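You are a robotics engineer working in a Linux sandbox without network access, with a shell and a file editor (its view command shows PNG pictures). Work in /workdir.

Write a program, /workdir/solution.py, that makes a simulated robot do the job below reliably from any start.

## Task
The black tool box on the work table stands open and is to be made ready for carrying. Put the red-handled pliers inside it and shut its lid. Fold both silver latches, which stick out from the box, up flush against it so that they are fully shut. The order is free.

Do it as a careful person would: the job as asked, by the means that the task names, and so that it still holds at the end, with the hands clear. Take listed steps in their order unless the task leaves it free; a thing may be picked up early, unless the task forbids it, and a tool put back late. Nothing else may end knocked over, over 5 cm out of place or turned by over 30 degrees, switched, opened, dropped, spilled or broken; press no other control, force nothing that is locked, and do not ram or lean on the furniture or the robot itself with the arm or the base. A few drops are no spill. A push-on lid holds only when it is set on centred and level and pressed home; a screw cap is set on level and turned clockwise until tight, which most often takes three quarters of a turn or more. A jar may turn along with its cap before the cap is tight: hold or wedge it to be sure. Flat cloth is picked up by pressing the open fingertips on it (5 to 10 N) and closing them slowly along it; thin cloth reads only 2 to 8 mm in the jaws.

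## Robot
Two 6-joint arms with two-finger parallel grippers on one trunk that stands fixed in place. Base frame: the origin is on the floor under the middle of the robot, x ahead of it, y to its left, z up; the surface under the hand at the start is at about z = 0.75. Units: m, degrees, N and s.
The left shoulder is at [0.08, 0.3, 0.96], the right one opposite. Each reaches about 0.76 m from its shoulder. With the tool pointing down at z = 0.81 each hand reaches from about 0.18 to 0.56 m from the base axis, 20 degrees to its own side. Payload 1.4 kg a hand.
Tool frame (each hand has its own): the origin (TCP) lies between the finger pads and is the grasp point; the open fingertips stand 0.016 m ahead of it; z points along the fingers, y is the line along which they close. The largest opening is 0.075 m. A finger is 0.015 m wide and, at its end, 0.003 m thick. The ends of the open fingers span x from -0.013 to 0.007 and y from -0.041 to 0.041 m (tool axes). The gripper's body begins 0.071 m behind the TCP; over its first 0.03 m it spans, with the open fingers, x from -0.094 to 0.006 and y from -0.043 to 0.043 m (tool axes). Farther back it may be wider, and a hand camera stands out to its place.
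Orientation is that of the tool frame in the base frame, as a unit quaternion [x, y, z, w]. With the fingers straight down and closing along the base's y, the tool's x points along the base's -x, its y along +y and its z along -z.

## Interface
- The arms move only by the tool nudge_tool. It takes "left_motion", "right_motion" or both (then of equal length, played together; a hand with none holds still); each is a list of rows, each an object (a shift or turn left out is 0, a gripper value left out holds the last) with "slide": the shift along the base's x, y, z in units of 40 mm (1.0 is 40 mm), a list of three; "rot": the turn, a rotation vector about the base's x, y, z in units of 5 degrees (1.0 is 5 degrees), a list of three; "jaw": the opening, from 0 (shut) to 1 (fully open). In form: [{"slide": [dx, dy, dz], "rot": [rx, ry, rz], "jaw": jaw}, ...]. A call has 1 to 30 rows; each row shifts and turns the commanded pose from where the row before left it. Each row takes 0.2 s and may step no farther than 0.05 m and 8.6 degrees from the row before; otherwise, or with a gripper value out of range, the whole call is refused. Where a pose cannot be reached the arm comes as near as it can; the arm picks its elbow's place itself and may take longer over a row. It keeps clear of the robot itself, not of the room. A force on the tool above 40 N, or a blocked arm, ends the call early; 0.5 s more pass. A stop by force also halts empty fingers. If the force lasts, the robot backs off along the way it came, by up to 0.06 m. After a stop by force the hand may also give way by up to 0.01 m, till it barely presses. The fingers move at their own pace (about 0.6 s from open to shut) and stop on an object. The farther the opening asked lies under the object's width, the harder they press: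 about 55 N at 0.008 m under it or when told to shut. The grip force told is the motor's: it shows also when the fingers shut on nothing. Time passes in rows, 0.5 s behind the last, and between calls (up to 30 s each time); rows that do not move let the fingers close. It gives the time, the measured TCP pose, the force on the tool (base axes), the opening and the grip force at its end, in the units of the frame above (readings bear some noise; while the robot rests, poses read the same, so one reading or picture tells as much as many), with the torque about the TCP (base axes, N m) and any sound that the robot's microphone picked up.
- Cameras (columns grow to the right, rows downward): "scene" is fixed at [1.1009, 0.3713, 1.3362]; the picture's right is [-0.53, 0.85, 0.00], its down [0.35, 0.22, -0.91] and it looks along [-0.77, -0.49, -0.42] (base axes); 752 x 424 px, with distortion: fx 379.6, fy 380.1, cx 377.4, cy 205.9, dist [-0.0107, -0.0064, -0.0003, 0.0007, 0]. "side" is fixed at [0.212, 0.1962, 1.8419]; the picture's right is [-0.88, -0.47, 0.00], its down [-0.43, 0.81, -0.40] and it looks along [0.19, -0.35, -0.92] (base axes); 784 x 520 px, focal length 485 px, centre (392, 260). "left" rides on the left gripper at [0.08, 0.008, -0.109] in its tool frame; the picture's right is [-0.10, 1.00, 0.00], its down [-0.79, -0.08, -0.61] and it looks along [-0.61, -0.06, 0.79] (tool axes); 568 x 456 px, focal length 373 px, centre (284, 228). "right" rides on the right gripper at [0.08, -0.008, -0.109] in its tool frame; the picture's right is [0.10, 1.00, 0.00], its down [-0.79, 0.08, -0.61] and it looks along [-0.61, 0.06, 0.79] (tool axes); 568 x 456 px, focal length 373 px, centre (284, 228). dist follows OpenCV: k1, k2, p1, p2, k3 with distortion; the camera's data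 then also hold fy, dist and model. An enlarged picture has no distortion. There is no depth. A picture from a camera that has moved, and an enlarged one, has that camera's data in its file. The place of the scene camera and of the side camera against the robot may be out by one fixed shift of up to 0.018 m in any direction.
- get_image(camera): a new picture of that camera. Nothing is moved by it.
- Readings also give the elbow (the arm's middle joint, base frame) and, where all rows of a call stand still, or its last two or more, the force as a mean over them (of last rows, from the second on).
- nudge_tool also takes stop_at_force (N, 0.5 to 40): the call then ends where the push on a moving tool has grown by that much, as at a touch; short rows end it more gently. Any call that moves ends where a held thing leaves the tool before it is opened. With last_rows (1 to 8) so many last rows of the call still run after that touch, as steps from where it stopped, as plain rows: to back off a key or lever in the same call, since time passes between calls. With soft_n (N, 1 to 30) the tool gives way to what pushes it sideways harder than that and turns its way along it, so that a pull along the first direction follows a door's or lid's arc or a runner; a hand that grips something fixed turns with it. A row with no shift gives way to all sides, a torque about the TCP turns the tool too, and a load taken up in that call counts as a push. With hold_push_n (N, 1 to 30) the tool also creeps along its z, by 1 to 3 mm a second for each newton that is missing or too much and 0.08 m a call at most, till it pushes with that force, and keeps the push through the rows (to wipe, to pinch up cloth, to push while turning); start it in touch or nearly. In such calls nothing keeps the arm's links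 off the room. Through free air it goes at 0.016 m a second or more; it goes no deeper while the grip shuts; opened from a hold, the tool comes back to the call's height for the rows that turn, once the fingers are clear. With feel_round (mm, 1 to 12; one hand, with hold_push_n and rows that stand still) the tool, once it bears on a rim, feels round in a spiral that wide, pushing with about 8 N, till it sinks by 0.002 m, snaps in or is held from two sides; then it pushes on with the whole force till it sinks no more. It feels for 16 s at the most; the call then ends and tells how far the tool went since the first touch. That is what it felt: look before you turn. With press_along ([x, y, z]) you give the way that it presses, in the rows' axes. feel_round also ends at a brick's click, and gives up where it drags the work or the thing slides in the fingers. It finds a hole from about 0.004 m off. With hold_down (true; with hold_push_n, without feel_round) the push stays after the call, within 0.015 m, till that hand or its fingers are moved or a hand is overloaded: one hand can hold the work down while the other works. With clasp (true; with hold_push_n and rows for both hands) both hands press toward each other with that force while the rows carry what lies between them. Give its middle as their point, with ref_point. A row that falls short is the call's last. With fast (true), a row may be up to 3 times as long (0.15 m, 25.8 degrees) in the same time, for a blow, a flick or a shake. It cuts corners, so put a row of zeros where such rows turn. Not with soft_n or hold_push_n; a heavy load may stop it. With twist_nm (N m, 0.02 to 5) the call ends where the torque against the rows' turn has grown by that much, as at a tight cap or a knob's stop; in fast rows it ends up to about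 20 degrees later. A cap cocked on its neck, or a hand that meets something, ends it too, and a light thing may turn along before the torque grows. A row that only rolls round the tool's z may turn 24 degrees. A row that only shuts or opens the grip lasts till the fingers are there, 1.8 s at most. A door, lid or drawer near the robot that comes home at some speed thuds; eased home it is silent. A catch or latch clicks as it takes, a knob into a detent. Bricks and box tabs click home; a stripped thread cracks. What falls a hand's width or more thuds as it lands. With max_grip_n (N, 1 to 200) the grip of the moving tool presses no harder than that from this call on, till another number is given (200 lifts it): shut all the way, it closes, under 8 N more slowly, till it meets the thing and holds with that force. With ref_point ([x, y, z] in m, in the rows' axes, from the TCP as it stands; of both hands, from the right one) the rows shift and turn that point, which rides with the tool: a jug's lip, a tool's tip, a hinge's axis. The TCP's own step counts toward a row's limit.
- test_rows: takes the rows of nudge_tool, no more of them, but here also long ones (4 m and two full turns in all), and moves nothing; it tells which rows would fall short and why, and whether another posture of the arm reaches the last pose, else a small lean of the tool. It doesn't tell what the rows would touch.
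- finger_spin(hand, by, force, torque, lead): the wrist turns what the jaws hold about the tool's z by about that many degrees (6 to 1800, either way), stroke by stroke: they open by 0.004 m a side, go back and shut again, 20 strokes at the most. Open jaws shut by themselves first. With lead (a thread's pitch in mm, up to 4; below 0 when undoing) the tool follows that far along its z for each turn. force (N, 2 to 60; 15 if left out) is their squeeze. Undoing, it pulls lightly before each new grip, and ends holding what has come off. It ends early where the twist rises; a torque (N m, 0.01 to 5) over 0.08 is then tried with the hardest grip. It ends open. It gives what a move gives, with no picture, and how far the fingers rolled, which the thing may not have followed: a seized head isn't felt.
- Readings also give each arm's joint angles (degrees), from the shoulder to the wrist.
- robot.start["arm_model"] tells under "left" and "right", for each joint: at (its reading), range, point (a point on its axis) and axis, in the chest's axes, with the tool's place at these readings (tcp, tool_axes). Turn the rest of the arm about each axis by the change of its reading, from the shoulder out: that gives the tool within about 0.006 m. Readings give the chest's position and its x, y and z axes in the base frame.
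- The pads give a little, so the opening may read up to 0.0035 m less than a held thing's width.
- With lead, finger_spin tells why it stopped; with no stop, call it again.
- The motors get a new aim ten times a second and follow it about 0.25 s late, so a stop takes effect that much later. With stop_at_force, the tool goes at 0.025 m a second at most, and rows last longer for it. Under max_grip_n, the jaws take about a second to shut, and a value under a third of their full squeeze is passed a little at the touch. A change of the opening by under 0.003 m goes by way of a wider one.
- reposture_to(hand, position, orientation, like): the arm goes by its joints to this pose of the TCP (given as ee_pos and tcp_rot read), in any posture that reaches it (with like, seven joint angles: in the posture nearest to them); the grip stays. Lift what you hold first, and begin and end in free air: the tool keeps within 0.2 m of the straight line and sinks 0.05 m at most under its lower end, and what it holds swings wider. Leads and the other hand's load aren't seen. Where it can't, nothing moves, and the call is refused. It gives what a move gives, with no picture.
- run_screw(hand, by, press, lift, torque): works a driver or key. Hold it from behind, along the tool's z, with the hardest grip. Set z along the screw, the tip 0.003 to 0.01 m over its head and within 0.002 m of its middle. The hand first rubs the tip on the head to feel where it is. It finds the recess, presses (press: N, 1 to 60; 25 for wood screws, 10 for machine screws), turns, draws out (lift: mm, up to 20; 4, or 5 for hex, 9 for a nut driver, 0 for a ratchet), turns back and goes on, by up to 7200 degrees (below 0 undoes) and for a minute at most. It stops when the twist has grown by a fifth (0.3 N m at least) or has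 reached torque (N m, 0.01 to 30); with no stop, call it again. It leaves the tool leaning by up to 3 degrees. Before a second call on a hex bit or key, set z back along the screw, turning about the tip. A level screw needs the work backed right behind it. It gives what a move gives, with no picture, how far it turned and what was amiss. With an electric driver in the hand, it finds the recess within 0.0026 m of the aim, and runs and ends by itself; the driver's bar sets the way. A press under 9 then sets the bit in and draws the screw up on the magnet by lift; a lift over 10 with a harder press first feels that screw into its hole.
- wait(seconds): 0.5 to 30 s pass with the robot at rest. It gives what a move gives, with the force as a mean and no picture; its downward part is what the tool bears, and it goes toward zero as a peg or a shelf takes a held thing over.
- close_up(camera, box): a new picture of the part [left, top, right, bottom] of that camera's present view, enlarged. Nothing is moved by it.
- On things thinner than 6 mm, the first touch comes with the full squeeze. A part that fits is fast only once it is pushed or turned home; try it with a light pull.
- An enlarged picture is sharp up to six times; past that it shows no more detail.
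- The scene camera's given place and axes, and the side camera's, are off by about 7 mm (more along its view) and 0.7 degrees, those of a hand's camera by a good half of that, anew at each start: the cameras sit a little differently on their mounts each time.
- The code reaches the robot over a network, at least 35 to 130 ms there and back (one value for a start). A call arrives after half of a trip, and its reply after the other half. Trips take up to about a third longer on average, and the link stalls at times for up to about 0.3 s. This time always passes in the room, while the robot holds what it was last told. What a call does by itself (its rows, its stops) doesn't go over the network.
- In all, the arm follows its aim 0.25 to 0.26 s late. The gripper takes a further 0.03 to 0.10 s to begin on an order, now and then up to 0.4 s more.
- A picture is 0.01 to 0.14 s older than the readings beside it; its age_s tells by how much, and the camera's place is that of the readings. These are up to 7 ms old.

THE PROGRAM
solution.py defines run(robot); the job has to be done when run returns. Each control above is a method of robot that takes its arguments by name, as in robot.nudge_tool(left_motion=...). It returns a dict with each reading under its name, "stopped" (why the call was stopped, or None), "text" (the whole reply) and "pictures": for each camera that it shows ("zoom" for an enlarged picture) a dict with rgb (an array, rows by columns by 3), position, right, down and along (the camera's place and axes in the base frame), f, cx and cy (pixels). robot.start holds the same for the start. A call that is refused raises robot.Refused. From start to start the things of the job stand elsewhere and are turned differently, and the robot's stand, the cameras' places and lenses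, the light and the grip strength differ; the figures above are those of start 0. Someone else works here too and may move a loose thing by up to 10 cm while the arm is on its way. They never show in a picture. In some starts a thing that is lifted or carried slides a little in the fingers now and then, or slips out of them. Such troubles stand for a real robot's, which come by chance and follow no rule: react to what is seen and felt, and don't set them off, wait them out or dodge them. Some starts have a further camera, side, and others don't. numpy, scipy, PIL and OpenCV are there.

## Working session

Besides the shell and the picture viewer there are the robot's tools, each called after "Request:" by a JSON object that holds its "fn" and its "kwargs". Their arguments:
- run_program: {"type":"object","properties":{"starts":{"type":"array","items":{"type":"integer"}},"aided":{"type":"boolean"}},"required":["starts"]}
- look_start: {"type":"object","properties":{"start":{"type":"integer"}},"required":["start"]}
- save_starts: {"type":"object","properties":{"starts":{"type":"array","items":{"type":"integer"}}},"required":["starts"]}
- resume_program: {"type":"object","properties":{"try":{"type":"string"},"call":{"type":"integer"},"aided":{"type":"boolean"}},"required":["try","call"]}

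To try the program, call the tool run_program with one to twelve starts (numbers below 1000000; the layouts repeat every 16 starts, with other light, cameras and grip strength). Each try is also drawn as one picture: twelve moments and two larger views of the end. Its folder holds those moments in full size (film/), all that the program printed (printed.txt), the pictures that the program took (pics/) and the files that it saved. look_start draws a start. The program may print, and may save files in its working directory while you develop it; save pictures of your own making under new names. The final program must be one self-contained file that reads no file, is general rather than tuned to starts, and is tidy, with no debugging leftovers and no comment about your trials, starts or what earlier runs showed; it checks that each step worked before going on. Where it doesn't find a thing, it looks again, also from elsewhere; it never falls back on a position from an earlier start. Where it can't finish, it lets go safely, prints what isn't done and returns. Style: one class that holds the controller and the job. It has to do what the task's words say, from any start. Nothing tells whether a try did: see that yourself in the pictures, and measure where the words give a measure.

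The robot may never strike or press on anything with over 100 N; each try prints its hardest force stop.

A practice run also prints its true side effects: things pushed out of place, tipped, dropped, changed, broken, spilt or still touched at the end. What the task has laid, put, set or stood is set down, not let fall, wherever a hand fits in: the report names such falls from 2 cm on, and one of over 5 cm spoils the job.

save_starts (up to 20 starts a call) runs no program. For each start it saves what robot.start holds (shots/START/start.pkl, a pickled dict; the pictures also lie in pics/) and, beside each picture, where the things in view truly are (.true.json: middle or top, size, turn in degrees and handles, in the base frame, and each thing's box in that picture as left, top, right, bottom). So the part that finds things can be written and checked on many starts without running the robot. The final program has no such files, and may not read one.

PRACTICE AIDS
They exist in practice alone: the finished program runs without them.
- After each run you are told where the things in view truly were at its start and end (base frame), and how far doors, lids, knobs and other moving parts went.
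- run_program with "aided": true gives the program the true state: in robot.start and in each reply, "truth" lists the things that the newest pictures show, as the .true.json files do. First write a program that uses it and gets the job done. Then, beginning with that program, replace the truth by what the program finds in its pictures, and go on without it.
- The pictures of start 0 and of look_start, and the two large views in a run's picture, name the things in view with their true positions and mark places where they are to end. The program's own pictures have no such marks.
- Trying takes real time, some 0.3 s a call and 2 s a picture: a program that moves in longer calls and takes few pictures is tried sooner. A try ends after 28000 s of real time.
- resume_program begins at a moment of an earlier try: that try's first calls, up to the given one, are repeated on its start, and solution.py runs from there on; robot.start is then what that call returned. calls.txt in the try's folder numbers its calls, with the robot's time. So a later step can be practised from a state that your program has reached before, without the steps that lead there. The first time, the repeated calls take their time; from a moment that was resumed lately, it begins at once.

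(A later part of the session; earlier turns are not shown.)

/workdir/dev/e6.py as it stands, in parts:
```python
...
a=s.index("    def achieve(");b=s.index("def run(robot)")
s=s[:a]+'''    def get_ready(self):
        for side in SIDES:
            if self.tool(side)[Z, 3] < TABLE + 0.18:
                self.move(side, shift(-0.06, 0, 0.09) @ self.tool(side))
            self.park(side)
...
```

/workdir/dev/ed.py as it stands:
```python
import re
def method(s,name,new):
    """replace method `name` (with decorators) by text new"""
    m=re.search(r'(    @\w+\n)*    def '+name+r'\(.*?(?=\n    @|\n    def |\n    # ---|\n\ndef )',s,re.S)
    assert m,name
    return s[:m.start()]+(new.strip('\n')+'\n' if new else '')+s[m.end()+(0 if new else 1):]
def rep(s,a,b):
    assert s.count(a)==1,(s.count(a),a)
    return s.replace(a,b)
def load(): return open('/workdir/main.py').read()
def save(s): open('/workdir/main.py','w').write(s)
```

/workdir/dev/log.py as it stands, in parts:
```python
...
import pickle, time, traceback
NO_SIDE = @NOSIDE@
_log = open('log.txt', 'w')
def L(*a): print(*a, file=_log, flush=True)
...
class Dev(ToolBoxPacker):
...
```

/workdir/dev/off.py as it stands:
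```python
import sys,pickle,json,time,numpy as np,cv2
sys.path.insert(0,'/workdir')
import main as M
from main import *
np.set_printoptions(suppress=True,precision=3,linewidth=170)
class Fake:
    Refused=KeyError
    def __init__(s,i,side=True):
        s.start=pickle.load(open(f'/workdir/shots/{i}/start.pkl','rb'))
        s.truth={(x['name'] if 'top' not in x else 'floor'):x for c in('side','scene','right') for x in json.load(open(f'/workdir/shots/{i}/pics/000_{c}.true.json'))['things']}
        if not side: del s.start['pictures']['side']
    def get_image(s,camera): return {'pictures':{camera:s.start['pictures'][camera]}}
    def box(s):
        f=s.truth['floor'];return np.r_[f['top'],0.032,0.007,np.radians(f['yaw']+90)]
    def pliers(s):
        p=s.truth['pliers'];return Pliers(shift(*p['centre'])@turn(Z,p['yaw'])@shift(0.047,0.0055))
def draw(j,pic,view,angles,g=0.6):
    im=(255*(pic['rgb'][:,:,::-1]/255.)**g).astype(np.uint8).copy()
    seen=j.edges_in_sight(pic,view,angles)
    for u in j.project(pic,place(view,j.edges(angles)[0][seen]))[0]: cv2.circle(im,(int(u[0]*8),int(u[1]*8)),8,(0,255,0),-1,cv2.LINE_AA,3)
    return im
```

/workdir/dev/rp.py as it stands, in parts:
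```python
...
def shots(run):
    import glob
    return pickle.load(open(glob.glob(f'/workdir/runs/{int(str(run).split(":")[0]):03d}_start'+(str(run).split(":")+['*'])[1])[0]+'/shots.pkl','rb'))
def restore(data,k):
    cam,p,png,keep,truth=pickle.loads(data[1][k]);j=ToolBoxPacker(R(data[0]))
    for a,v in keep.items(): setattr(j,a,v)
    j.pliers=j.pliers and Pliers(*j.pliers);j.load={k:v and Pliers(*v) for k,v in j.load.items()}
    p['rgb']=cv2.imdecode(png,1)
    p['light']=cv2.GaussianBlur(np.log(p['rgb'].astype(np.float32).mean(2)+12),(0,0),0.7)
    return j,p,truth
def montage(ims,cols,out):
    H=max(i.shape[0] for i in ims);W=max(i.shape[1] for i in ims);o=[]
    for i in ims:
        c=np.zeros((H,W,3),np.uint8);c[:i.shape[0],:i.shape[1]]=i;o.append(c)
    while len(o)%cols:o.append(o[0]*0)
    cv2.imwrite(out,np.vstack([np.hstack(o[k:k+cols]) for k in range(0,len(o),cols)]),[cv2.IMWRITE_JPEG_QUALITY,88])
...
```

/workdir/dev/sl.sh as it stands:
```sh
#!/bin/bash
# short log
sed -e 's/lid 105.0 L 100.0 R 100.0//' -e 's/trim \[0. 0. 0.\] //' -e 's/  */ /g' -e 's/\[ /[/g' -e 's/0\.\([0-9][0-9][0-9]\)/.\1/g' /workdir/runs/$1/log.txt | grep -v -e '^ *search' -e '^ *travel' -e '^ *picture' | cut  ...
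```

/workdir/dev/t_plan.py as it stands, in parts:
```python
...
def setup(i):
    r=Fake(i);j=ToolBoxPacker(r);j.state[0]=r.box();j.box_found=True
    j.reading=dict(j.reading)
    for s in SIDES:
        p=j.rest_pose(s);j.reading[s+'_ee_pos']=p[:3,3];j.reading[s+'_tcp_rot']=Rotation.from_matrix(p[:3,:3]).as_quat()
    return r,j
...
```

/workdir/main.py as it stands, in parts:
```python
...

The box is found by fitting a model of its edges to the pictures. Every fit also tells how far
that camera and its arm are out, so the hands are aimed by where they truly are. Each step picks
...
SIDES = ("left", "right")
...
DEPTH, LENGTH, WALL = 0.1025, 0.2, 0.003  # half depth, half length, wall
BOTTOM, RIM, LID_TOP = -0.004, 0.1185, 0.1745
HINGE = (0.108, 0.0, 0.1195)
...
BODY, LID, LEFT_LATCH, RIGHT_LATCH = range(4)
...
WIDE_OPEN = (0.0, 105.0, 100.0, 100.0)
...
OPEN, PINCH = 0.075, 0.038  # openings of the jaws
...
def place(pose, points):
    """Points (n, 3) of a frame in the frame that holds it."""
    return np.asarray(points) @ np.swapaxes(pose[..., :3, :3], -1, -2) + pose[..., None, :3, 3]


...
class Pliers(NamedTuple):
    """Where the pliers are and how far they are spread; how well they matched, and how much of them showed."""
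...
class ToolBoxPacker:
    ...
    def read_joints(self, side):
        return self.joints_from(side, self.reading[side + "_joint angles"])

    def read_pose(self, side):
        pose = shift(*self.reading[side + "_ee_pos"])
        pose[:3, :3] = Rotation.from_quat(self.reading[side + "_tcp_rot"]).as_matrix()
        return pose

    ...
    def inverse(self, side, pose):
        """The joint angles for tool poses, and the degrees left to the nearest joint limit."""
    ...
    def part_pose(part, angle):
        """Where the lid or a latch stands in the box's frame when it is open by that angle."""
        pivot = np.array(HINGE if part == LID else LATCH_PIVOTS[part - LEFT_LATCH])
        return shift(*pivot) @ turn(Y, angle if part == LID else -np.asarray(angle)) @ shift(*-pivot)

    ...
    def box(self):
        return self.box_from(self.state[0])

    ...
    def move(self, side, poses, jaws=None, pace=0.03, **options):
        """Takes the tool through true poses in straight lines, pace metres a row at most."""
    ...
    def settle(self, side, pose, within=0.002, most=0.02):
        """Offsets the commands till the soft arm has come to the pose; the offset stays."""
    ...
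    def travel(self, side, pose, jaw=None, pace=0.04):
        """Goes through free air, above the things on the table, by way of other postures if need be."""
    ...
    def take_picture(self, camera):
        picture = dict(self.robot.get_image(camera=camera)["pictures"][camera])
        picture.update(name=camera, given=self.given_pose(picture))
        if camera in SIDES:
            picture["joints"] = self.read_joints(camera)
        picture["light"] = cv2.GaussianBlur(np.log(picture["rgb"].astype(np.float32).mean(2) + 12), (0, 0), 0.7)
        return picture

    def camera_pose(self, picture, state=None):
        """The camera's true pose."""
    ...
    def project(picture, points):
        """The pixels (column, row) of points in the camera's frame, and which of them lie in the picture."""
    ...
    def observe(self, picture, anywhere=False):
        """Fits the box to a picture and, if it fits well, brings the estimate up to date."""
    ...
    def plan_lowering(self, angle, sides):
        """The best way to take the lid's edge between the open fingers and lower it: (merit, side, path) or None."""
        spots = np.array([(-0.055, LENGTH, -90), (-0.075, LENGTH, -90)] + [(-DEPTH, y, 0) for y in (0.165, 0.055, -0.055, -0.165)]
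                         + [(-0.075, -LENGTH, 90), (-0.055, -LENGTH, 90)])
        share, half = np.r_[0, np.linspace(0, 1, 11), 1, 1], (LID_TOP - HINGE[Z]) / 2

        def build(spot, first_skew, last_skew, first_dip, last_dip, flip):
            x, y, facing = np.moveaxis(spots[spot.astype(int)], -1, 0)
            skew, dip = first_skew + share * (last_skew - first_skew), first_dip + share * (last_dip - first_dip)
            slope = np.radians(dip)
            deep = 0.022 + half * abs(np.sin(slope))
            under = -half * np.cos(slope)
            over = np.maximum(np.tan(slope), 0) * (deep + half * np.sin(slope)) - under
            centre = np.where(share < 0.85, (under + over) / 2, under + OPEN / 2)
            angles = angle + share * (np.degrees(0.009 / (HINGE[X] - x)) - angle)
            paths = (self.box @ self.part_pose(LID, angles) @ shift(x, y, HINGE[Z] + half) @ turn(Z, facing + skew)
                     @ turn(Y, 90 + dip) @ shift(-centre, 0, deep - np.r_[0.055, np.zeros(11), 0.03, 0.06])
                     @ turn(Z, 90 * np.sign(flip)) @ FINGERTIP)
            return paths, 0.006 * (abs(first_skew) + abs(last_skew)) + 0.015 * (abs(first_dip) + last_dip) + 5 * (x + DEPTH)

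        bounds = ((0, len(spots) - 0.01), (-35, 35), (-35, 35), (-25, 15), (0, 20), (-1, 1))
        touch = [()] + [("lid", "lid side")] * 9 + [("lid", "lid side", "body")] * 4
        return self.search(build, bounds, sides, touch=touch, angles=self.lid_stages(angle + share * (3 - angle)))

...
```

View /workdir/runs/015_start110/film.png

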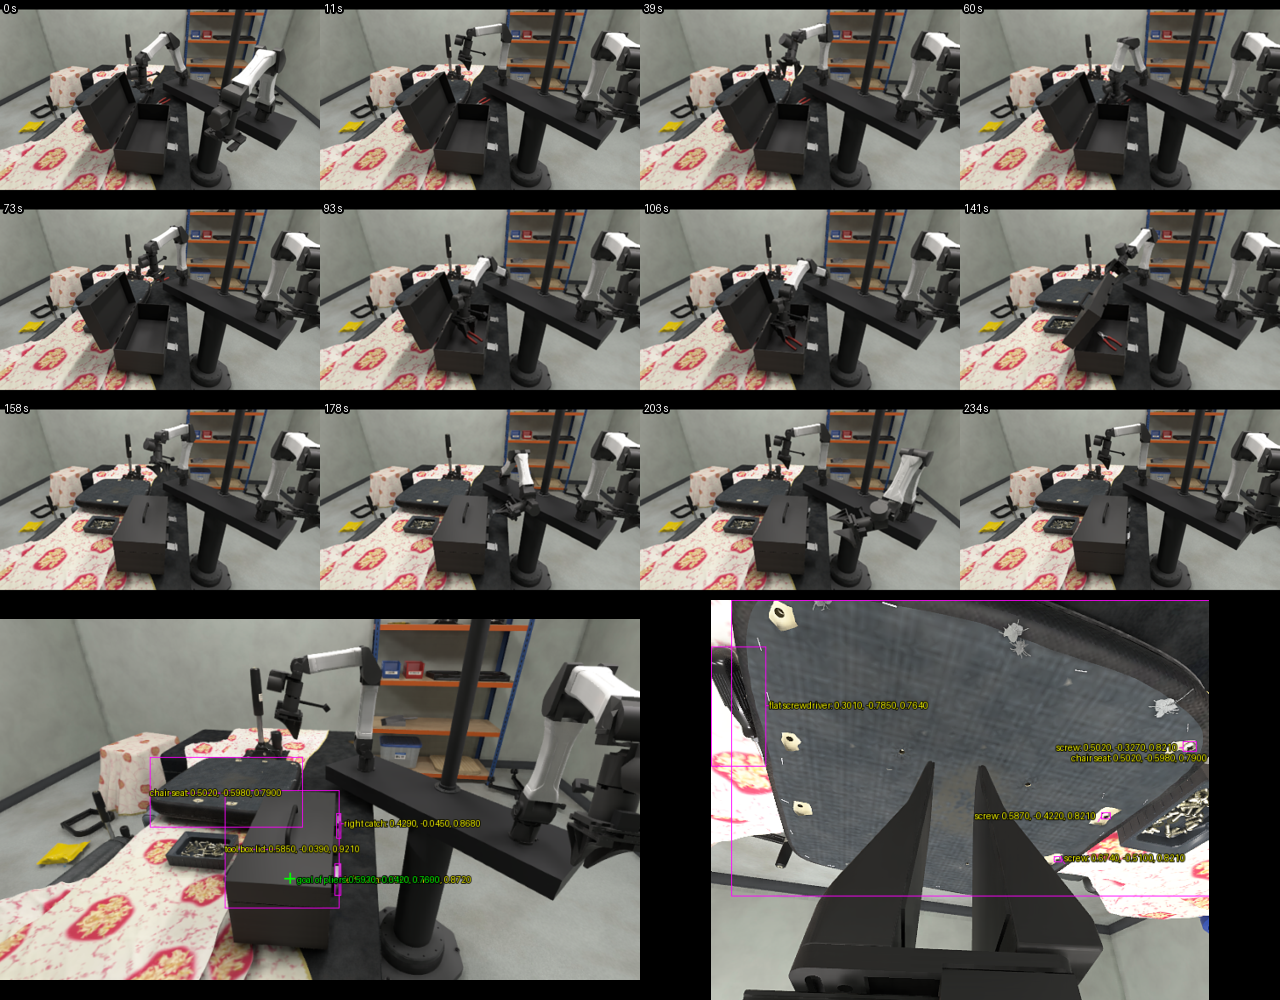

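```bash
cd /workdir && for r in 010_start0 012_start3 013_start106 013_start107 013_start109 015_start111 012_start5 013_start104; do echo $r; grep -A1 -m1 '^shut_lid' runs/$r/log.txt | tail -1; dev/sl.sh $r 230 | awk '/shut_lid/{f=1} /find_box/{if(f)exit} f' | sed 's/L 100.0 R 100.0//; s/pl \[.*//' | grep ' n[0-9]\|observe' | tail -5 | cut -c1-200; done; python - <<'E'
import cv2,numpy as np
im=cv2.imread('/workdir/runs/015_start110/film/07_141s.png');print(im.shape)
h,w=im.shape[:2]
cr=im[int(h*.05):int(h*.85),int(w*.25):int(w*.7)]
cr=cv2.resize(cr,None,fx=3,fy=3,interpolation=cv2.INTER_CUBIC);cv2.imwrite('/workdir/v/a.jpg',np.uint8(255*(cr/255.)**.6))
E
```

```text
010_start0
  search (1.84, 'right', [[-25.0, 20.0, 116.0, -50.0, -70.0, 19.0], [53.0, -6.0, 161.0, -39.0, 39.0, -70.0]])
 l t209.4 n1 tip [-.123 .112 .137] err [-0. 2. 2.] [0.4 -0.5 -0.3] trim [2. -2. 8.] F [-4.3, 0.3, 1.1] w 0.0 ['heard: click'] | lid -0.0 L 0.1 R 0.0 box [.586, -.035, .819] 
 l t211.0 n5 tip [-.175 .111 .165] err [2. -2. -3.] [-0.2 0.1 0.2] trim [2. -2. 8.] F [5.5, -1.0, -2.3] w 0.0 | lid -0.0 L 0.1 R 0.0 box [.586, -.035, .819] 
 l t217.7 n28 tip [-.197 -.123 .242] err [-1. 1. 2.] [-0.7 0.2 0.2] F [0.4, -1.3, 0.2] w 0.0 | lid -0.0 L 0.1 R 0.0 box [.586, -.035, .819] 
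 observe left False q 0.88 n [836. 884. 118. 168.] ang [0. 0. 0.7 0. ] box [.582 -.027 .758] [1.9 -0.6 -45.1] [1. 1.2 -1.4 3.9 -0.5 0.6]
 l t224.2 n18 tip [-0.55 .144 .238] err [1. 1. 0.] [-0.4 0.6 -0.3] F [4.2, 1.5, 2.9] w 0.0 | lid -0.0 L 0.1 R 0.0 box [.586, -.035, .819] 
012_start3
  search (1.83, 'right', [[-26.0, 21.0, 116.0, -52.0, -71.0, 21.0], [53.0, -10.0, 160.0, -35.0, 38.0, -69.0]])
 r t118.4 n1 tip [.183 -.233 .289] err [-2. 1. 0.] [-0.1 -0. -0.2] trim [3. -2. -0.] F [-2.9, 1.1, -0.2] w .0749 | box [.585, -.037, 0.82] 
 r t120.0 n5 tip [.182 -0.18 0.29 ] err [-4. 0. 1.] [-0.3 -0.1 0.1] trim [3. -2. -0.] F [-5.6, 2.0, 1.2] w .0749 | box [.585, -.037, 0.82] 
 r t124.1 n18 tip [.019 -.185 .273] err [4. -20. 15.] [-0.2 -2.6 -4.6] F [-7.0, -6.4, 4.5] w .0749 | lid 56.0  box [.586, -.035, .819] 
 r t129.3 n23 tip [-.054 -.181 .152] err [-5. -6. -3.] [-1.5 0.3 -1. ] F [-5.7, 0.4, 7.0] w .0749 | lid 2.2  box [.592, -.044, .819] 
 r t133.1 n16 tip [-.087 -.217 .177] err [0. 2. -1.] [0.2 -0.6 0.1] F [2.5, 1.0, -1.6] w .0749 ['heard: thud'] | lid -0.0  box [.592, -.044, .819] 
013_start106
  search (2.05, 'right', [[-16.0, 15.0, 122.0, -51.0, -61.0, 18.0], [63.0, 16.0, 159.0, -73.0, 45.0, -78.0]])
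 r t151.9 n1 tip [.181 -.232 .289] err [-0. 1. -8.] [0.6 0.7 -0.2] trim [0. 0. 7.] F [0.1, -0.7, -4.3] w .0748 | box [.585, .033, 0.82] 
 r t153.5 n5 tip [.178 -.179 0.3 ] err [-4. 1. 3.] [0.3 -0.4 0.2] trim [0. 0. 7.] F [-4.5, -0.2, -0.1] w .0748 | box [.585, .033, 0.82] 
 r t157.7 n18 tip [.008 -.179 .272] err [4. -8. 12.] [0.8 -1.8 -2.6] F [-4.6, -4.5, 3.1] w .0748 | lid 51.2  box [.586, .036, .819] 
 r t162.8 n23 tip [-.058 -.187 0.16 ] err [-6. -9. -2.] [-1.7 0.4 -1.7] F [-8.6, -6.1, 5.6] w .0746 | lid 0.8  box [.589, .031, .819] 
 r t166.6 n16 tip [-.091 -.225 0.17 ] err [0. 4. -2.] [-0.3 0.2 0.3] F [1.6, 1.4, -2.1] w .0748 ['heard: thud'] | lid -0.0  box [.589, .031, .819] 
013_start107
  search (1.96, 'right', [[-12.0, 7.0, 138.0, -57.0, -57.0, 17.0], [70.0, 13.0, 160.0, -67.0, 50.0, -74.0]])
 r t149.1 n17 tip [.176 -.235 .269] err [-2. -1. -0.] [0.3 0.7 -0.5] F [-1.7, -0.5, -0.4] w .075 | box [.551, .069, 0.82] 
 r t150.7 n5 tip [.174 -0.18 .272] err [-3. 0. 2.] [0.2 -0.4 0.2] F [-4.1, 0.7, 0.5] w .075 | box [.551, .069, 0.82] 
 r t154.8 n18 tip [0.03 -.183 .255] err [6. -16. 7.] [0.5 -0.9 -4.6] F [-6.8, -7.0, 3.1] w .0747 | lid 50.9  box [.555, .065, .819] 
 r t159.6 n21 tip [-.034 -.189 .161] err [-6. -14. -1.] [-2.5 -0.2 -2.2] F [-8.7, -8.0, 5.8] w .0747 | lid 1.5  box [.557, .062, .819] 
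 r t163.3 n16 tip [-.067 -.227 .169] err [0. 1. -3.] [-1. 0.1 0.3] F [2.9, 2.4, -5.7] w .075 | lid -0.0  box [.557, .062, .819] 
013_start109
  search (2.06, 'right', [[-15.0, 17.0, 122.0, -54.0, -60.0, 19.0], [58.0, 15.0, 161.0, -74.0, 33.0, -80.0]])
 r t132.7 n1 tip [.183 -.233 .288] err [-3. 0. -0.] [0.4 0.4 0.1] trim [4. -1. -1.] F [-6.1, 2.4, 0.8] w .0751 | box [.585, .033, 0.82] 
 r t134.2 n5 tip [.183 -.179 .292] err [-4. -0. 3.] [0.1 -0.4 0.1] trim [4. -1. -1.] F [-5.1, 0.4, -0.4] w .0751 | box [.585, .033, 0.82] 
 r t138.6 n19 tip [.007 -.182 .262] err [2. -10. 1.] [-0.5 -0.1 -2.6] F [-2.0, -2.5, 0.6] w .0751 | lid 38.4  box [.591, .028, 0.82] 
 r t143.7 n23 tip [-.057 -.183 .166] err [-3. -11. 5.] [-1.1 -1. -2.4] F [-9.1, -6.5, 7.1] w .0748 | lid 2.0  box [.591, 0.03, .819] 
 r t147.4 n16 tip [-.084 -.226 0.17 ] err [1. 1. -3.] [-0.4 0.1 0.2] F [3.2, 1.1, -5.9] w .0751 | lid -0.0  box [0.59, .029, .819] 
015_start111
  search (2.01, 'right', [[-20.0, 23.0, 114.0, -52.0, -65.0, 20.0], [54.0, 13.0, 161.0, -70.0, 38.0, -77.0]])
 r t146.3 n1 tip [.184 -.233 .289] err [1. -2. -9.] [0.8 1.2 -0.6] trim [0. 1. 9.] F [0.3, -1.4, -3.2] T [0.04, -0.07, 0.03] w .075 | box [.621, -.002, 0.82] 
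 r t147.9 n5 tip [.181 -.179 .301] err [-3. -1. 3.] [-0.2 -0.3 0.4] trim [0. 1. 9.] F [-4.8, 0.0, 0.0] T [0.0, -0.05, 0.05] w .075 | box [.621, -.002, 0.82] 
 r t152.1 n18 tip [-.005 -.177 .247] err [-2. 3. -13.] [-0.4 2.8 1.1] F [4.5, 0.6, 0.1] T [-0.03, 0.03, 0.04] w .075 | lid 39.9  box [0.62, 0.0, .819] 
 r t157.2 n23 tip [-.056 -.183 0.16 ] err [-4. -7. -1.] [-1.2 0.2 -0.9] F [-5.6, -4.2, 4.7] T [-0.2, 0.21, 0.05] w .0749 | lid 2.8  box [.621, 0.0, .819] 
 r t161.0 n16 tip [-.087 -.224 .169] err [2. 0. -4.] [-0.9 0.5 0.2] F [3.8, 1.0, -3.5] T [-0.11, 0.02, 0.06] w .075 ['heard: thud'] | lid -0.0  box [0.62, 0.0, .819] 
012_start5
  search (1.51, 'right', [[-8.0, 23.0, 118.0, -54.0, -54.0, 18.0], [22.0, 21.0, 154.0, -74.0, -41.0, -95.0]])
 r t167.9 n1 tip [.177 -.233 0.27 ] err [-2. 3. 1.] [0.2 0.3 -0.1] trim [2. -3. -0.] F [-6.1, 1.6, 1.6] w .0748 | box [.621, .069, 0.82] 
 r t169.5 n5 tip [.179 -0.18 .274] err [-1. 1. 4.] [0.3 -0.4 0.1] trim [2. -3. -0.] F [-8.6, -0.2, 0.1] w .0748 | box [.621, .069, 0.82] 
 r t173.8 n18 tip [.001 -.174 .248] err [-2. 3. -6.] [0.1 2.1 0.9] F [0.9, 1.3, 0.3] w .075 | lid 37.5  box [0.62, .069, 0.82] 
 r t178.6 n21 tip [-.062 -.176 .162] err [-2. -2. 1.] [0.1 1.2 0.4] F [-8.9, -8.1, 7.6] w .0746 | lid 1.7  box [.621, .071, .819] 
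 r t182.4 n16 tip [-.045 -.225 .168] err [1. 4. -4.] [-0.1 0.8 -0.1] F [1.2, 2.2, -2.3] w .0748 ['heard: thud'] | lid -0.0  box [0.62, 0.07, .819] 
013_start104
  search (2.18, 'right', [[-12.0, 30.0, 101.0, -45.0, -58.0, 18.0], [28.0, 18.0, 155.0, -74.0, -19.0, -90.0]])
 r t120.4 n1 tip [.181 -.233 .289] err [-2. -1. 0.] [0.4 0.5 -0.1] trim [2. 1. -1.] F [-5.2, 0.7, -0.3] w .0746 | box [.656, .033, 0.82] 
 r t122.0 n5 tip [.181 -.178 .293] err [-3. -1. 4.] [0.3 -0.4 -0.1] trim [2. 1. -1.] F [-5.8, -0.5, 0.2] w .0746 | box [.656, .033, 0.82] 
 r t126.3 n18 tip [-0.01 -.175 .247] err [-2. 2. -17.] [-0.3 3. 1. ] F [2.7, 2.0, -5.6] w .0749 | lid 37.2  box [.656, .035, .819] 
 r t131.4 n23 tip [-.071 -.176 .158] err [-1. -5. -3.] [-0.4 1. 0.1] F [-4.4, -4.9, 7.3] w .0746 | lid 1.7  box [.657, .036, .819] 
 r t135.2 n16 tip [-.071 -0.23 .165] err [1. -1. -7.] [-0.4 1. 0.1] F [2.6, 2.6, -3.2] w .0746 ['heard: thud'] | lid -0.0  box [.657, .036, .819] 
(400, 640, 3)
```

View /workdir/v/a.jpg

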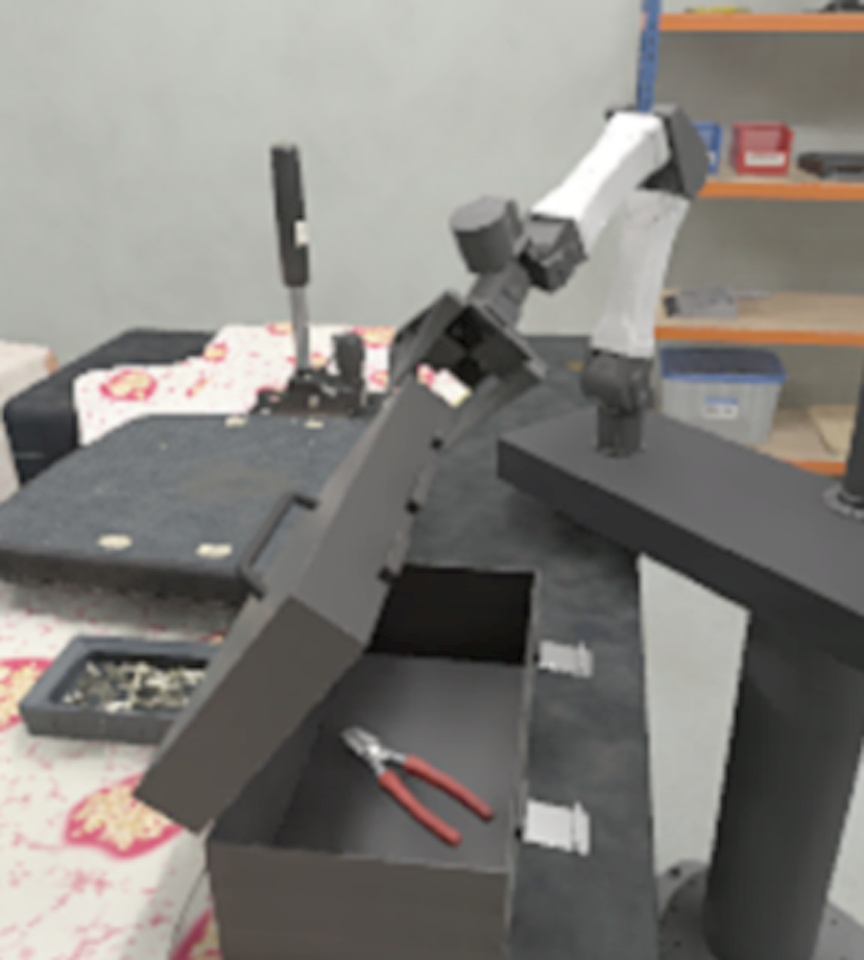

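```bash
cd /workdir/dev && cat > t14.py <<'E'
from t_plan import *
# lid surface points
xs=np.arange(-DEPTH,DEPTH,0.004);ys=np.arange(-LENGTH,LENGTH+1e-6,0.004)
top=np.array([(x,y,LID_TOP) for x in xs for y in ys])
rim=np.array([(x,s*LENGTH,HINGE[2]) for x in xs for s in(-1,1)]+[(-DEPTH,y,HINGE[2]) for y in ys])
P=np.vstack([top,rim])
def foot(p,m=0.0):
    z=p[:,2];x=p[:,0]
    back=np.interp(-z,[-0.016,0.022,0.044,0.06,0.071],[-0.013,-0.036,-0.06,-0.094,-0.094])
    return (z<0.016+m)&(z>-0.071)&(x<0.007+m)&(x>back-m)
def slack(j,path,angles):
    out=[]
    for T,a in zip(path,angles):
        rel=inv(j.box@j.part_pose(LID,a))@T
        p=place(inv(rel),P);k=foot(p,0.004)
        y=p[k,1]
        out.append((round(a),round(1000*(OPEN-np.ptp(y))) if k.any() else None,round(np.degrees(np.arcsin(-rel[2,2])))))
    return out,rel
if __name__=='__main__':
  for i in map(int,sys.argv[1:]):
    r,j=setup(i);p=j.plan_lowering(105,SIDES)
    if not p: print(i,None);continue
    share=np.r_[0,np.linspace(0,1,11),1,1]
    o,rel=slack(j,p[2][1:12],(105+share*(3-105))[1:12])
    a=inv(j.box@j.part_pose(LID,105))@p[2][1]
    print(i,round(p[0],2),p[1],o[::2],'\n   first z',a[:3,2],'x',a[:3,0],a[:3,3],'last z',rel[:3,2],'x',rel[:3,0])
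E
export OMP_NUM_THREADS=1 OPENBLAS_NUM_THREADS=1; python t14.py 0 1 2 4 7 15
```

```text
0 1.86 right [(105, 20, 0), (85, 18, 4), (64, 15, 8), (44, 12, 12), (23, 7, 16), (3, 2, 19)] 
   first z [ 0.  1. -0.] x [ 1. -0. -0.] [-0.072 -0.194  0.147] last z [ 0.541  0.772 -0.334] x [ 0.819 -0.574  0.003]
1 2.06 right [(105, 20, 0), (85, 19, 2), (64, 18, 4), (44, 16, 6), (23, 15, 8), (3, 13, 10)] 
   first z [-0.005  1.     0.   ] x [ 1.     0.005 -0.   ] [-0.072 -0.194  0.147] last z [ 0.426  0.888 -0.173] x [ 0.902 -0.432  0.003]
2 2.17 right [(105, 20, 0), (85, 19, 3), (64, 18, 5), (44, 16, 8), (23, 14, 10), (3, 13, 12)] 
   first z [-0.006  1.    -0.002] x [ 1.     0.006 -0.   ] [-0.072 -0.194  0.147] last z [-0.009  0.976 -0.216] x [1.    0.01  0.003]
4 2.18 right [(105, 20, 0), (85, 19, 2), (64, 18, 5), (44, 16, 7), (23, 15, 9), (3, 14, 12)] 
   first z [ 0.006  1.    -0.001] x [ 1.    -0.006 -0.   ] [-0.072 -0.194  0.147] last z [-0.006  0.979 -0.205] x [1.    0.007 0.003]
7 2.08 right [(105, 20, 0), (85, 19, 2), (64, 18, 4), (44, 17, 5), (23, 15, 7), (3, 14, 9)] 
   first z [0.001 1.    0.002] x [ 1.    -0.001 -0.   ] [-0.072 -0.194  0.147] last z [ 0.394  0.906 -0.157] x [ 0.917 -0.398  0.003]
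15 2.07 right [(105, 20, 0), (85, 19, 2), (64, 17, 5), (44, 16, 8), (23, 14, 10), (3, 12, 13)] 
   first z [0.001 1.    0.003] x [ 1.    -0.001 -0.   ] [-0.072 -0.194  0.147] last z [-0.277  0.935 -0.221] x [0.959 0.285 0.003]
```

```bash
cd /workdir && awk '$2>118 && $2<150' runs/015_start110/calls.txt; grep -n 'picture #' runs/015_start110/log.txt | sed -n 8,14p; cat > dev/mkres.py <<'E'
# python mkres.py 15:110 k body.py  -> solution.py that restores the state of picture k and runs body(j)
import sys,pickle,base64,zlib,numpy as np
from rp import shots
start,sh=shots(sys.argv[1]);cam,p,png,keep,truth=pickle.loads(sh[int(sys.argv[2])])
start=dict(start);start['pictures']={k:{**v,'rgb':np.zeros_like(v['rgb'])} for k,v in start['pictures'].items()}
blob=base64.b64encode(zlib.compress(pickle.dumps((start,keep)))).decode()
s=open('/workdir/main.py').read()+open('/workdir/dev/log.py').read().replace('@NOSIDE@','False')+'\n'+open(sys.argv[3]).read()+f'''
import base64,zlib
class Shim:
    def __init__(s,r,start): s.r=r;s.start=start
    def __getattr__(s,n): return getattr(s.r,n)
def run(robot):
    start,keep=pickle.loads(zlib.decompress(base64.b64decode({blob!r})))
    j=Dev(Shim(robot,start))
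    for a,v in keep.items(): setattr(j,a,v)
    j.pliers=j.pliers and Pliers(*j.pliers);j.load={{k:v and Pliers(*v) for k,v in j.load.items()}}
    j.reading=robot.start if 'left_ee_pos' in robot.start else j.reading
    j.aim={{s:j.read_pose(s) for s in SIDES}}
    try: body(j)
    except Exception: L(traceback.format_exc()); print(traceback.format_exc()[-600:])
    pickle.dump((start, j.shots), open('shots.pkl', 'wb'))
'''
open('/workdir/solution.py','w').write(s)
E
cat > dev/b1.py <<'E'
def body(j):
    j.observe(j.take_picture('right'))
    _,side,path=j.plan_lowering(105,SIDES)
    j.travel(side,path[0],OPEN);j.settle(side,path[0]);j.move(side,path[1],pace=0.012)
    j.trim[side]=np.zeros(3)
    for k in range(2,13):
        j.move(side,path[k],pace=0.012 if k<8 else 0.006)
        L(k,'q cmd',np.degrees(j.inverse(side,j.aim[side])[0]).round(1),'read',np.degrees(j.read_joints(side)).round(1), j.reading['text'][:0])
        if k in(5,6,7,8,9,11):
            j.take_picture('right')
            r=j.robot.close_up(camera='scene',box=[250,20,500,260])
    L(j.reading['text'])
E
```

```text
58 118.3 s nudge_tool
59 118.4 s get_image
60 130.6 s nudge_tool
61 130.7 s get_image
62 134.8 s nudge_tool
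63 136.4 s nudge_tool
64 140.7 s nudge_tool
65 145.8 s nudge_tool
66 149.7 s nudge_tool
67 149.8 s get_image
69:      picture #7 right
78:      picture #8 scene
83:    picture #9 right
86:      picture #10 scene
114:      picture #11 right
123:      picture #12 right
134:      picture #13 scene
```

```bash
cd /workdir/dev && python mkres.py 15:110 12 b1.py && python -c "
import json;print(open('/workdir/runs/015_start110/pics/000_scene.json').read()[:600])"; python - <<'E'
from rp import *
d=shots('15:110');j,p,t=restore(d,13)
print(j.project(p,place(inv(j.camera_pose(p))@j.box,[(0.18,-0.2,0.3),(-0.06,-0.2,0.12),(0,-0.35,0.35)]))[0],p['rgb'].shape)
E
```

```text
{"position": [0.9315, 0.5272, 1.378], "right": [-0.7822, 0.623, 0.0], "down": [0.2949, 0.3702, -0.8809], "along": [-0.5488, -0.689, -0.4733], "f": 376.8, "cx": 377.4, "cy": 205.9, "fy": 377.2, "dist": [-0.0107, -0.0064, -0.0003, 0.0007, 0], "model": "radial", "age_s": 0.068}
[[287.002 153.656]
 [382.395 222.681]
 [366.675 121.299]] (424, 752, 3)
```

```bash
cd /workdir/dev && sed -i 's/box=\[250,20,500,260\]/box=[270,70,470,250]/' b1.py && python mkres.py 15:110 12 b1.py
```

```text
(no output)
```

Request:
{"fn": "resume_program", "kwargs": {"try": "runs/015_start110", "call": 60, "aided": true}}

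```text
start 110: the program ran to its end; ended at 153 s after 23 calls; force stops 1, the hardest at 40 N; side effects: none; picture: runs/016_start110/film.png
truly, at the start (base frame, m): pliers middle [0.27, -0.327, 0.758], turned 12.0 degrees; tool box top [0.587, -0.036, 0.76], turned -135.0 degrees; tool box lid middle [0.707, -0.165, 0.975], turned to 105.0 degrees (shut 0.0, open 105.0); left catch middle [0.572, 0.13, 0.841], turned to 100.0 degrees (shut 0.0, open 100.0); right catch middle [0.417, -0.025, 0.835], turned to 100.0 degrees (shut 0.0, open 100.0); screw middle [0.502, -0.327, 0.821], turned -135.0 degrees; screw middle [0.678, -0.298, 0.769], turned 156.0 degrees; screw middle [0.684, -0.295, 0.766], turned -90.0 degrees; screw middle [0.693, -0.305, 0.766], turned 174.0 degrees; screw middle [0.696, -0.303, 0.771], turned -19.0 degrees; chair seat middle [0.502, -0.598, 0.79], turned -135.0 degrees; screw middle [0.705, -0.312, 0.77], turned -131.0 degrees; washer middle [0.703, -0.286, 0.763], turned -75.0 degrees; screw middle [0.708, -0.287, 0.767], turned 75.0 degrees; tool box middle [0.585, -0.037, 0.82], turned -135.0 degrees; screw middle [0.71, -0.266, 0.766], turned 48.0 degrees
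truly, at the end (base frame, m): pliers middle [0.586, -0.044, 0.767], turned -80.0 degrees; tool box top [0.593, -0.043, 0.76], turned -132.0 degrees; tool box lid middle [0.586, -0.04, 0.921], turned to -0.0 degrees (shut 0.0, open 105.0); left catch middle [0.569, 0.125, 0.836], turned to 100.0 degrees (shut 0.0, open 100.0); right catch middle [0.422, -0.039, 0.833], turned to 100.0 degrees (shut 0.0, open 100.0); tool box middle [0.591, -0.042, 0.819], turned -132.0 degrees; screw middle [0.587, -0.422, 0.821], turned -135.0 degrees; cross-head screwdriver middle [0.648, -0.223, 0.764], turned -140.0 degrees; screw middle [0.708, -0.287, 0.767], turned 75.0 degrees; screw middle [0.715, -0.278, 0.766], turned -104.0 degrees; screw middle [0.73, -0.306, 0.766], turned 86.0 degrees; screw middle [0.736, -0.294, 0.766], turned -152.0 degrees; screw tray middle [0.736, -0.313, 0.77], turned -135.0 degrees; screw middle [0.739, -0.323, 0.767], turned 54.0 degrees; screw middle [0.753, -0.3, 0.766], turned -133.0 degrees; screw middle [0.736, -0.343, 0.766], turned 21.0 degrees
truly, parts that move: tool box lid turns from 0 (shut) to 105 (open) degrees: 105 at the start, -0 to 105 on the way, -0 at the end; left catch turns from 0 (shut) to 100 (open) degrees: 100 at the start, 100 to 100 on the way, 100 at the end; right catch turns from 0 (shut) to 100 (open) degrees: 100 at the start, 100 to 100 on the way, 100 at the end
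    ~~~~~~^^^^^^^^^^^^^^^^^^^^^^^^^^^^^^^^^^^^^^^^^^^
  File "solution.py", line 402, in move
    self.play(side, rows[first:first + 30], **options)
    ~~~~~~~~~^^^^^^^^^^^^^^^^^^^^^^^^^^^^^^^^^^^^^^^^^
  File "solution.py", line 1478, in play
    try: super().play(side, rows, **o)
         ~~~~~~~~~~~~^^^^^^^^^^^^^^^^^
  File "solution.py", line 413, in play
    raise RuntimeError(f"{side} hand: {trouble}")
RuntimeError: right hand: stopped in row 5 (right hand): the force on the tool passed its limit at 40 N (the readings are from after the stop); the commanded pose is now the measured one
```

```bash
cd /workdir && dev/sl.sh 016_start110 230 | sed 's/L 100.0 R 100.0//; s/pl \[.*//' | head -40; ls runs/016_start110/pics; python - <<'E'
import cv2,numpy as np,glob,sys
sys.path.insert(0,'/workdir/dev')
from rp import montage
f=sorted(glob.glob('/workdir/runs/016_start110/pics/*zoom*.png'))
g=sorted(glob.glob('/workdir/runs/016_start110/pics/*right*.png'))[-len(f):]
ims=[np.uint8(255*(cv2.resize(cv2.imread(x),(400,340))/255.)**.6) for x in f+g]
montage(ims,len(f),'/workdir/v/a.jpg');print(f,g)
E
```

```text
observe right False q 0.66 n [483. 1382. 0. 0.] ang [0. 105. 100. 100.] box [0.58 -.035 0.76 ] [1.6 0.3 -44.5] [0.9 -0.6 1. -1.2 0.2 0.4]
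 r t136.9 n10 tip [.179 -.236 .287] err [-4. 0. -2.] [0.8 0.8 -0. ] F [-6.8, 2.3, 0.5] T [0.01, 0.0, 0.05] w .075 | box [.586, -.038, 0.82] 
settle ['right']
 r t137.7 n1 tip [.182 -.234 0.29 ] err [-4. -0. -1.] [0.5 0.4 -0.1] trim [3. -0. 2.] F [-4.2, 2.3, 1.0] T [0.0, -0.01, 0.02] w .075 | box [.586, -.038, 0.82] 
r t139.3 n5 tip [.181 -0.18 0.29 ] err [-5. -1. -1.] [0.7 0.2 0.1] trim [3. -0. 2.] F [-5.4, 0.6, 0.3] T [0.0, -0.03, 0.09] w .075 | box [.586, -.038, 0.82] 
r t140.5 n3 tip [.158 -0.18 .292] err [3. -7. -7.] [0.4 0.7 -1.3] F [7.3, -3.2, -2.2] T [0.02, -0.04, 0.13] w .075 | lid 104.0  box [.585, -.036, .819] 
2 q cmd [-17.1 17. 112.7 -35.4 -64.1 1.7] read [-17.7 18.1 112.7 -36.5 -63.5 2.4] 
r t141.7 n3 tip [.131 -.181 .297] err [5. -12. -5.] [0.3 0.4 -2.2] F [8.1, -3.4, -0.4] T [0.06, 0.09, -0.04] w .075 | lid 94.6  box [.585, -.036, .819] 
3 q cmd [-13.8 8.9 116.2 -22.7 -61.5 -15.3] read [-14.9 9.9 116.1 -23.9 -60.5 -14.5] 
r t142.9 n3 tip [.094 -.177 .299] err [5. -7. -0.] [0.3 -0.5 -1.4] F [3.8, -2.7, 0.5] T [0.07, 0.02, -0.06] w .075 | lid 82.7  box [.585, -.036, .819] 
4 q cmd [-9.4 1.5 120. -12.8 -56. -29.9] read [-10.1 2.2 120.1 -14.8 -55.5 -28.8] 
r t144.2 n3 tip [.065 -.179 .294] err [4. -11. 3.] [0.2 -0.6 -2.1] F [0.7, -4.2, 0.3] T [0.1, -0.16, -0.04] w .075 | lid 73.0  box [.585, -.036, .819] 
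5 q cmd [-3.7 -5.2 124.8 -7.3 -47.8 -41. ] read [-4.9 -5.3 124.7 -8.4 -47. -40.3] 
r t145.7 n3 tip [.041 -.181 .285] err [5. -16. 8.] [0.1 -1.2 -3.6] F [-2.0, -6.5, 2.8] T [0.19, -0.28, -0.12] w .075 | lid 64.4  box [.585, -.036, .819] 
6 q cmd [3.5 -10.8 130.3 -5.7 -37.1 -49.3] read [2. -11.6 130.2 -6.5 -35.2 -48.3] 
r t147.2 n3 tip [.018 -.182 .271] err [5. -18. 13.] [0.2 -2.2 -4.3] F [-7.7, -7.6, 2.8] T [0.3, -0.48, -0.08] w .075 | lid 54.5  box [.587, -.036, .819] 
7 q cmd [12. -14.5 136.3 -7.4 -24.3 -55.5] read [10.4 -16.1 136.3 -8.2 -21.8 -54.6] 
r t149.2 n6 tip [-.025 -.183 .215] err [-9. -3. -19.] [-0.1 3.9 -0.5] F [1.9, -1.0, -3.1] T [0.04, -0.09, -0.02] w .075 | lid 22.4  box [0.59, -.042, .819] 
8 q cmd [21.3 -15.3 142.3 -12.2 -10. -60.4] read [21.1 -15. 143.4 -10.2 -10.3 -58.9] 
r t151.2 n6 tip [-.035 -.185 .205] err [-6. -9. -3.] [-0.5 1.3 -1.7] F [-8.6, -6.4, 8.6] T [-0.04, 0.57, 0.28] w .0749 ['heard: thud'] | lid -0.0  box [.591, -.042, .819] 
9 q cmd [30.4 -12. 147.6 -20.6 4.6 -64.6] read [30.3 -13.7 148.2 -17.9 5.8 -63.8] 
r t153.3 n5 tip [-.035 -0.19 .197] err [-5. -20. 12.] [-1.4 -0.7 -4.6] F [0.6, 1.6, -0.5] T [-0.08, 0.02, -0.06] w .075 stopped in row 5 (right hand): the force on the tool passed its limit at 40 N (the readings are from after the
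Traceback (most recent call last):
 File "solution.py", line 1550, in run
 try: body(j)
 ~~~~^^^
 File "solution.py", line 1532, in body
 j.move(side,path[k],pace=.012 if k<8 else .006)
 ~~~~~~^^^^^^^^^^^^^^^^^^^^^^^^^^^^^^^^^^^^^^^^^^^
 File "solution.py", line 402, in move
 self.play(side, rows[first:first + 30], **options)
 ~~~~~~~~~^^^^^^^^^^^^^^^^^^^^^^^^^^^^^^^^^^^^^^^^^
 File "solution.py", line 1478, in play
 try: super().play(side, rows, **o)
 ~~~~~~~~~~~~^^^^^^^^^^^^^^^^^
 File "solution.py", line 413, in play
 raise RuntimeError(f"{side} hand: {trouble}")
RuntimeError: right hand: stopped in row 5 (right hand): the force on the tool passed its limit at 40 N (the readings are from after the stop); the commanded pose is now the measured one

078_right.json
078_right.png
087_right.json
087_right.png
088_zoom.json
088_zoom.png
091_right.json
091_right.png
092_zoom.json
092_zoom.png
094_right.json
094_right.png
095_zoom.json
095_zoom.png
097_right.json
097_right.png
098_zoom.json
098_zoom.png
100_right.json
100_right.png
101_zoom.json
101_zoom.png
['/workdir/runs/016_start110/pics/088_zoom.png', '/workdir/runs/016_start110/pics/092_zoom.png', '/workdir/runs/016_start110/pics/095_zoom.png', '/workdir/runs/016_start110/pics/098_zoom.png', '/workdir/runs/016_start110/pics/101_zoom.png'] ['/workdir/runs/016_start110/pics/087_right.png', '/workdir/runs/016_start110/pics/091_right.png', '/workdir/runs/016_start110/pics/094_right.png', '/workdir/runs/016_start110/pics/097_right.png', '/workdir/runs/016_start110/pics/100_right.png']
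```

View /workdir/v/a.jpg

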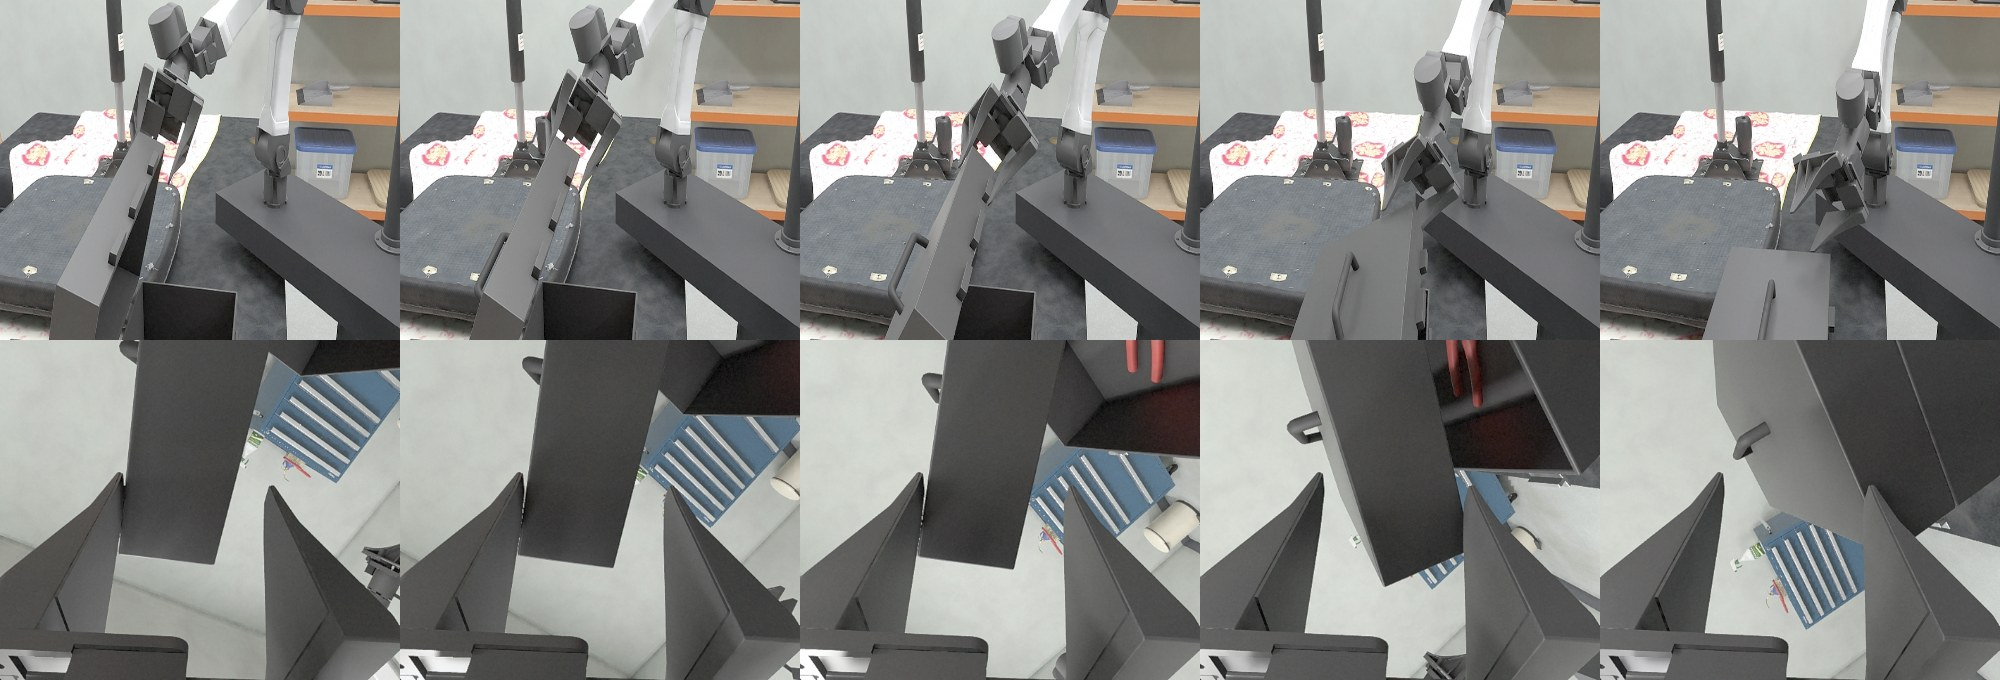

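```bash
cd /workdir/dev && cat > e15.py <<'E'
from ed import *
s=load()
s=rep(s,'''        share, half = np.r_[0, np.linspace(0, 1, 11), 1, 1], (LID_TOP - HINGE[Z]) / 2
''','''        share, half = np.r_[0, np.linspace(0, 1, 11), 1, 1], (LID_TOP - HINGE[Z]) / 2
        overlap = np.interp(angle * (1 - share), (0, 20, WIDE_OPEN[LID]), (0.02, 0.032, 0.045))
''')
s=rep(s,"deep = 0.022 + half * abs(np.sin(slope))","deep = overlap + half * abs(np.sin(slope))")
s=rep(s,"deep - np.r_[0.055, np.zeros(11), 0.03, 0.06])","deep - np.r_[overlap[0] + 0.033, np.zeros(11), 0.03, 0.06])")
save(s)
E
python e15.py; export OMP_NUM_THREADS=1 OPENBLAS_NUM_THREADS=1; python t14.py 0 1 2 4 7 15; sed -i 's/if k in(5,6,7,8,9,11):/if k in(7,9):/; s/range(2,13)/range(2,14)/' b1.py; python mkres.py 15:110 12 b1.py
```

```text
0 1.8 right [(105, 20, 0), (85, 17, 4), (64, 13, 7), (44, 9, 11), (23, 5, 15), (3, 4, 18)] 
   first z [-0.002  1.     0.   ] x [ 1.     0.002 -0.   ] [-0.072 -0.171  0.147] last z [ 0.545  0.776 -0.317] x [ 0.819 -0.574  0.003]
1 2.06 right [(105, 20, 0), (85, 18, 2), (64, 17, 4), (44, 15, 6), (23, 13, 8), (3, 13, 10)] 
   first z [ 0.011  1.    -0.001] x [ 1.    -0.011 -0.   ] [-0.072 -0.171  0.147] last z [ 0.435  0.885 -0.168] x [ 0.897 -0.441  0.003]
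2 2.17 right [(105, 20, 0), (85, 18, 2), (64, 16, 5), (44, 15, 7), (23, 13, 10), (3, 13, 13)] 
   first z [0.002 1.    0.002] x [ 1.    -0.002 -0.   ] [-0.072 -0.171  0.147] last z [-0.004  0.976 -0.217] x [1.    0.005 0.003]
4 2.18 right [(105, 20, 0), (85, 18, 2), (64, 16, 5), (44, 15, 7), (23, 13, 10), (3, 14, 12)] 
   first z [-0.003  1.    -0.001] x [ 1.     0.003 -0.   ] [-0.072 -0.171  0.147] last z [ 0.001  0.978 -0.208] x [ 1.    -0.001  0.003]
7 2.09 right [(105, 20, 0), (85, 18, 2), (64, 17, 4), (44, 15, 6), (23, 14, 8), (3, 13, 10)] 
   first z [-0.006  1.     0.001] x [ 1.     0.006 -0.   ] [-0.072 -0.171  0.147] last z [ 0.347  0.922 -0.171] x [ 0.936 -0.352  0.003]
15 2.07 right [(105, 20, 0), (85, 18, 2), (64, 16, 5), (44, 14, 7), (23, 13, 9), (3, 13, 12)] 
   first z [-0.01   1.     0.005] x [ 1.    0.01 -0.  ] [-0.072 -0.171  0.147] last z [-0.298  0.932 -0.205] x [0.952 0.305 0.003]
```

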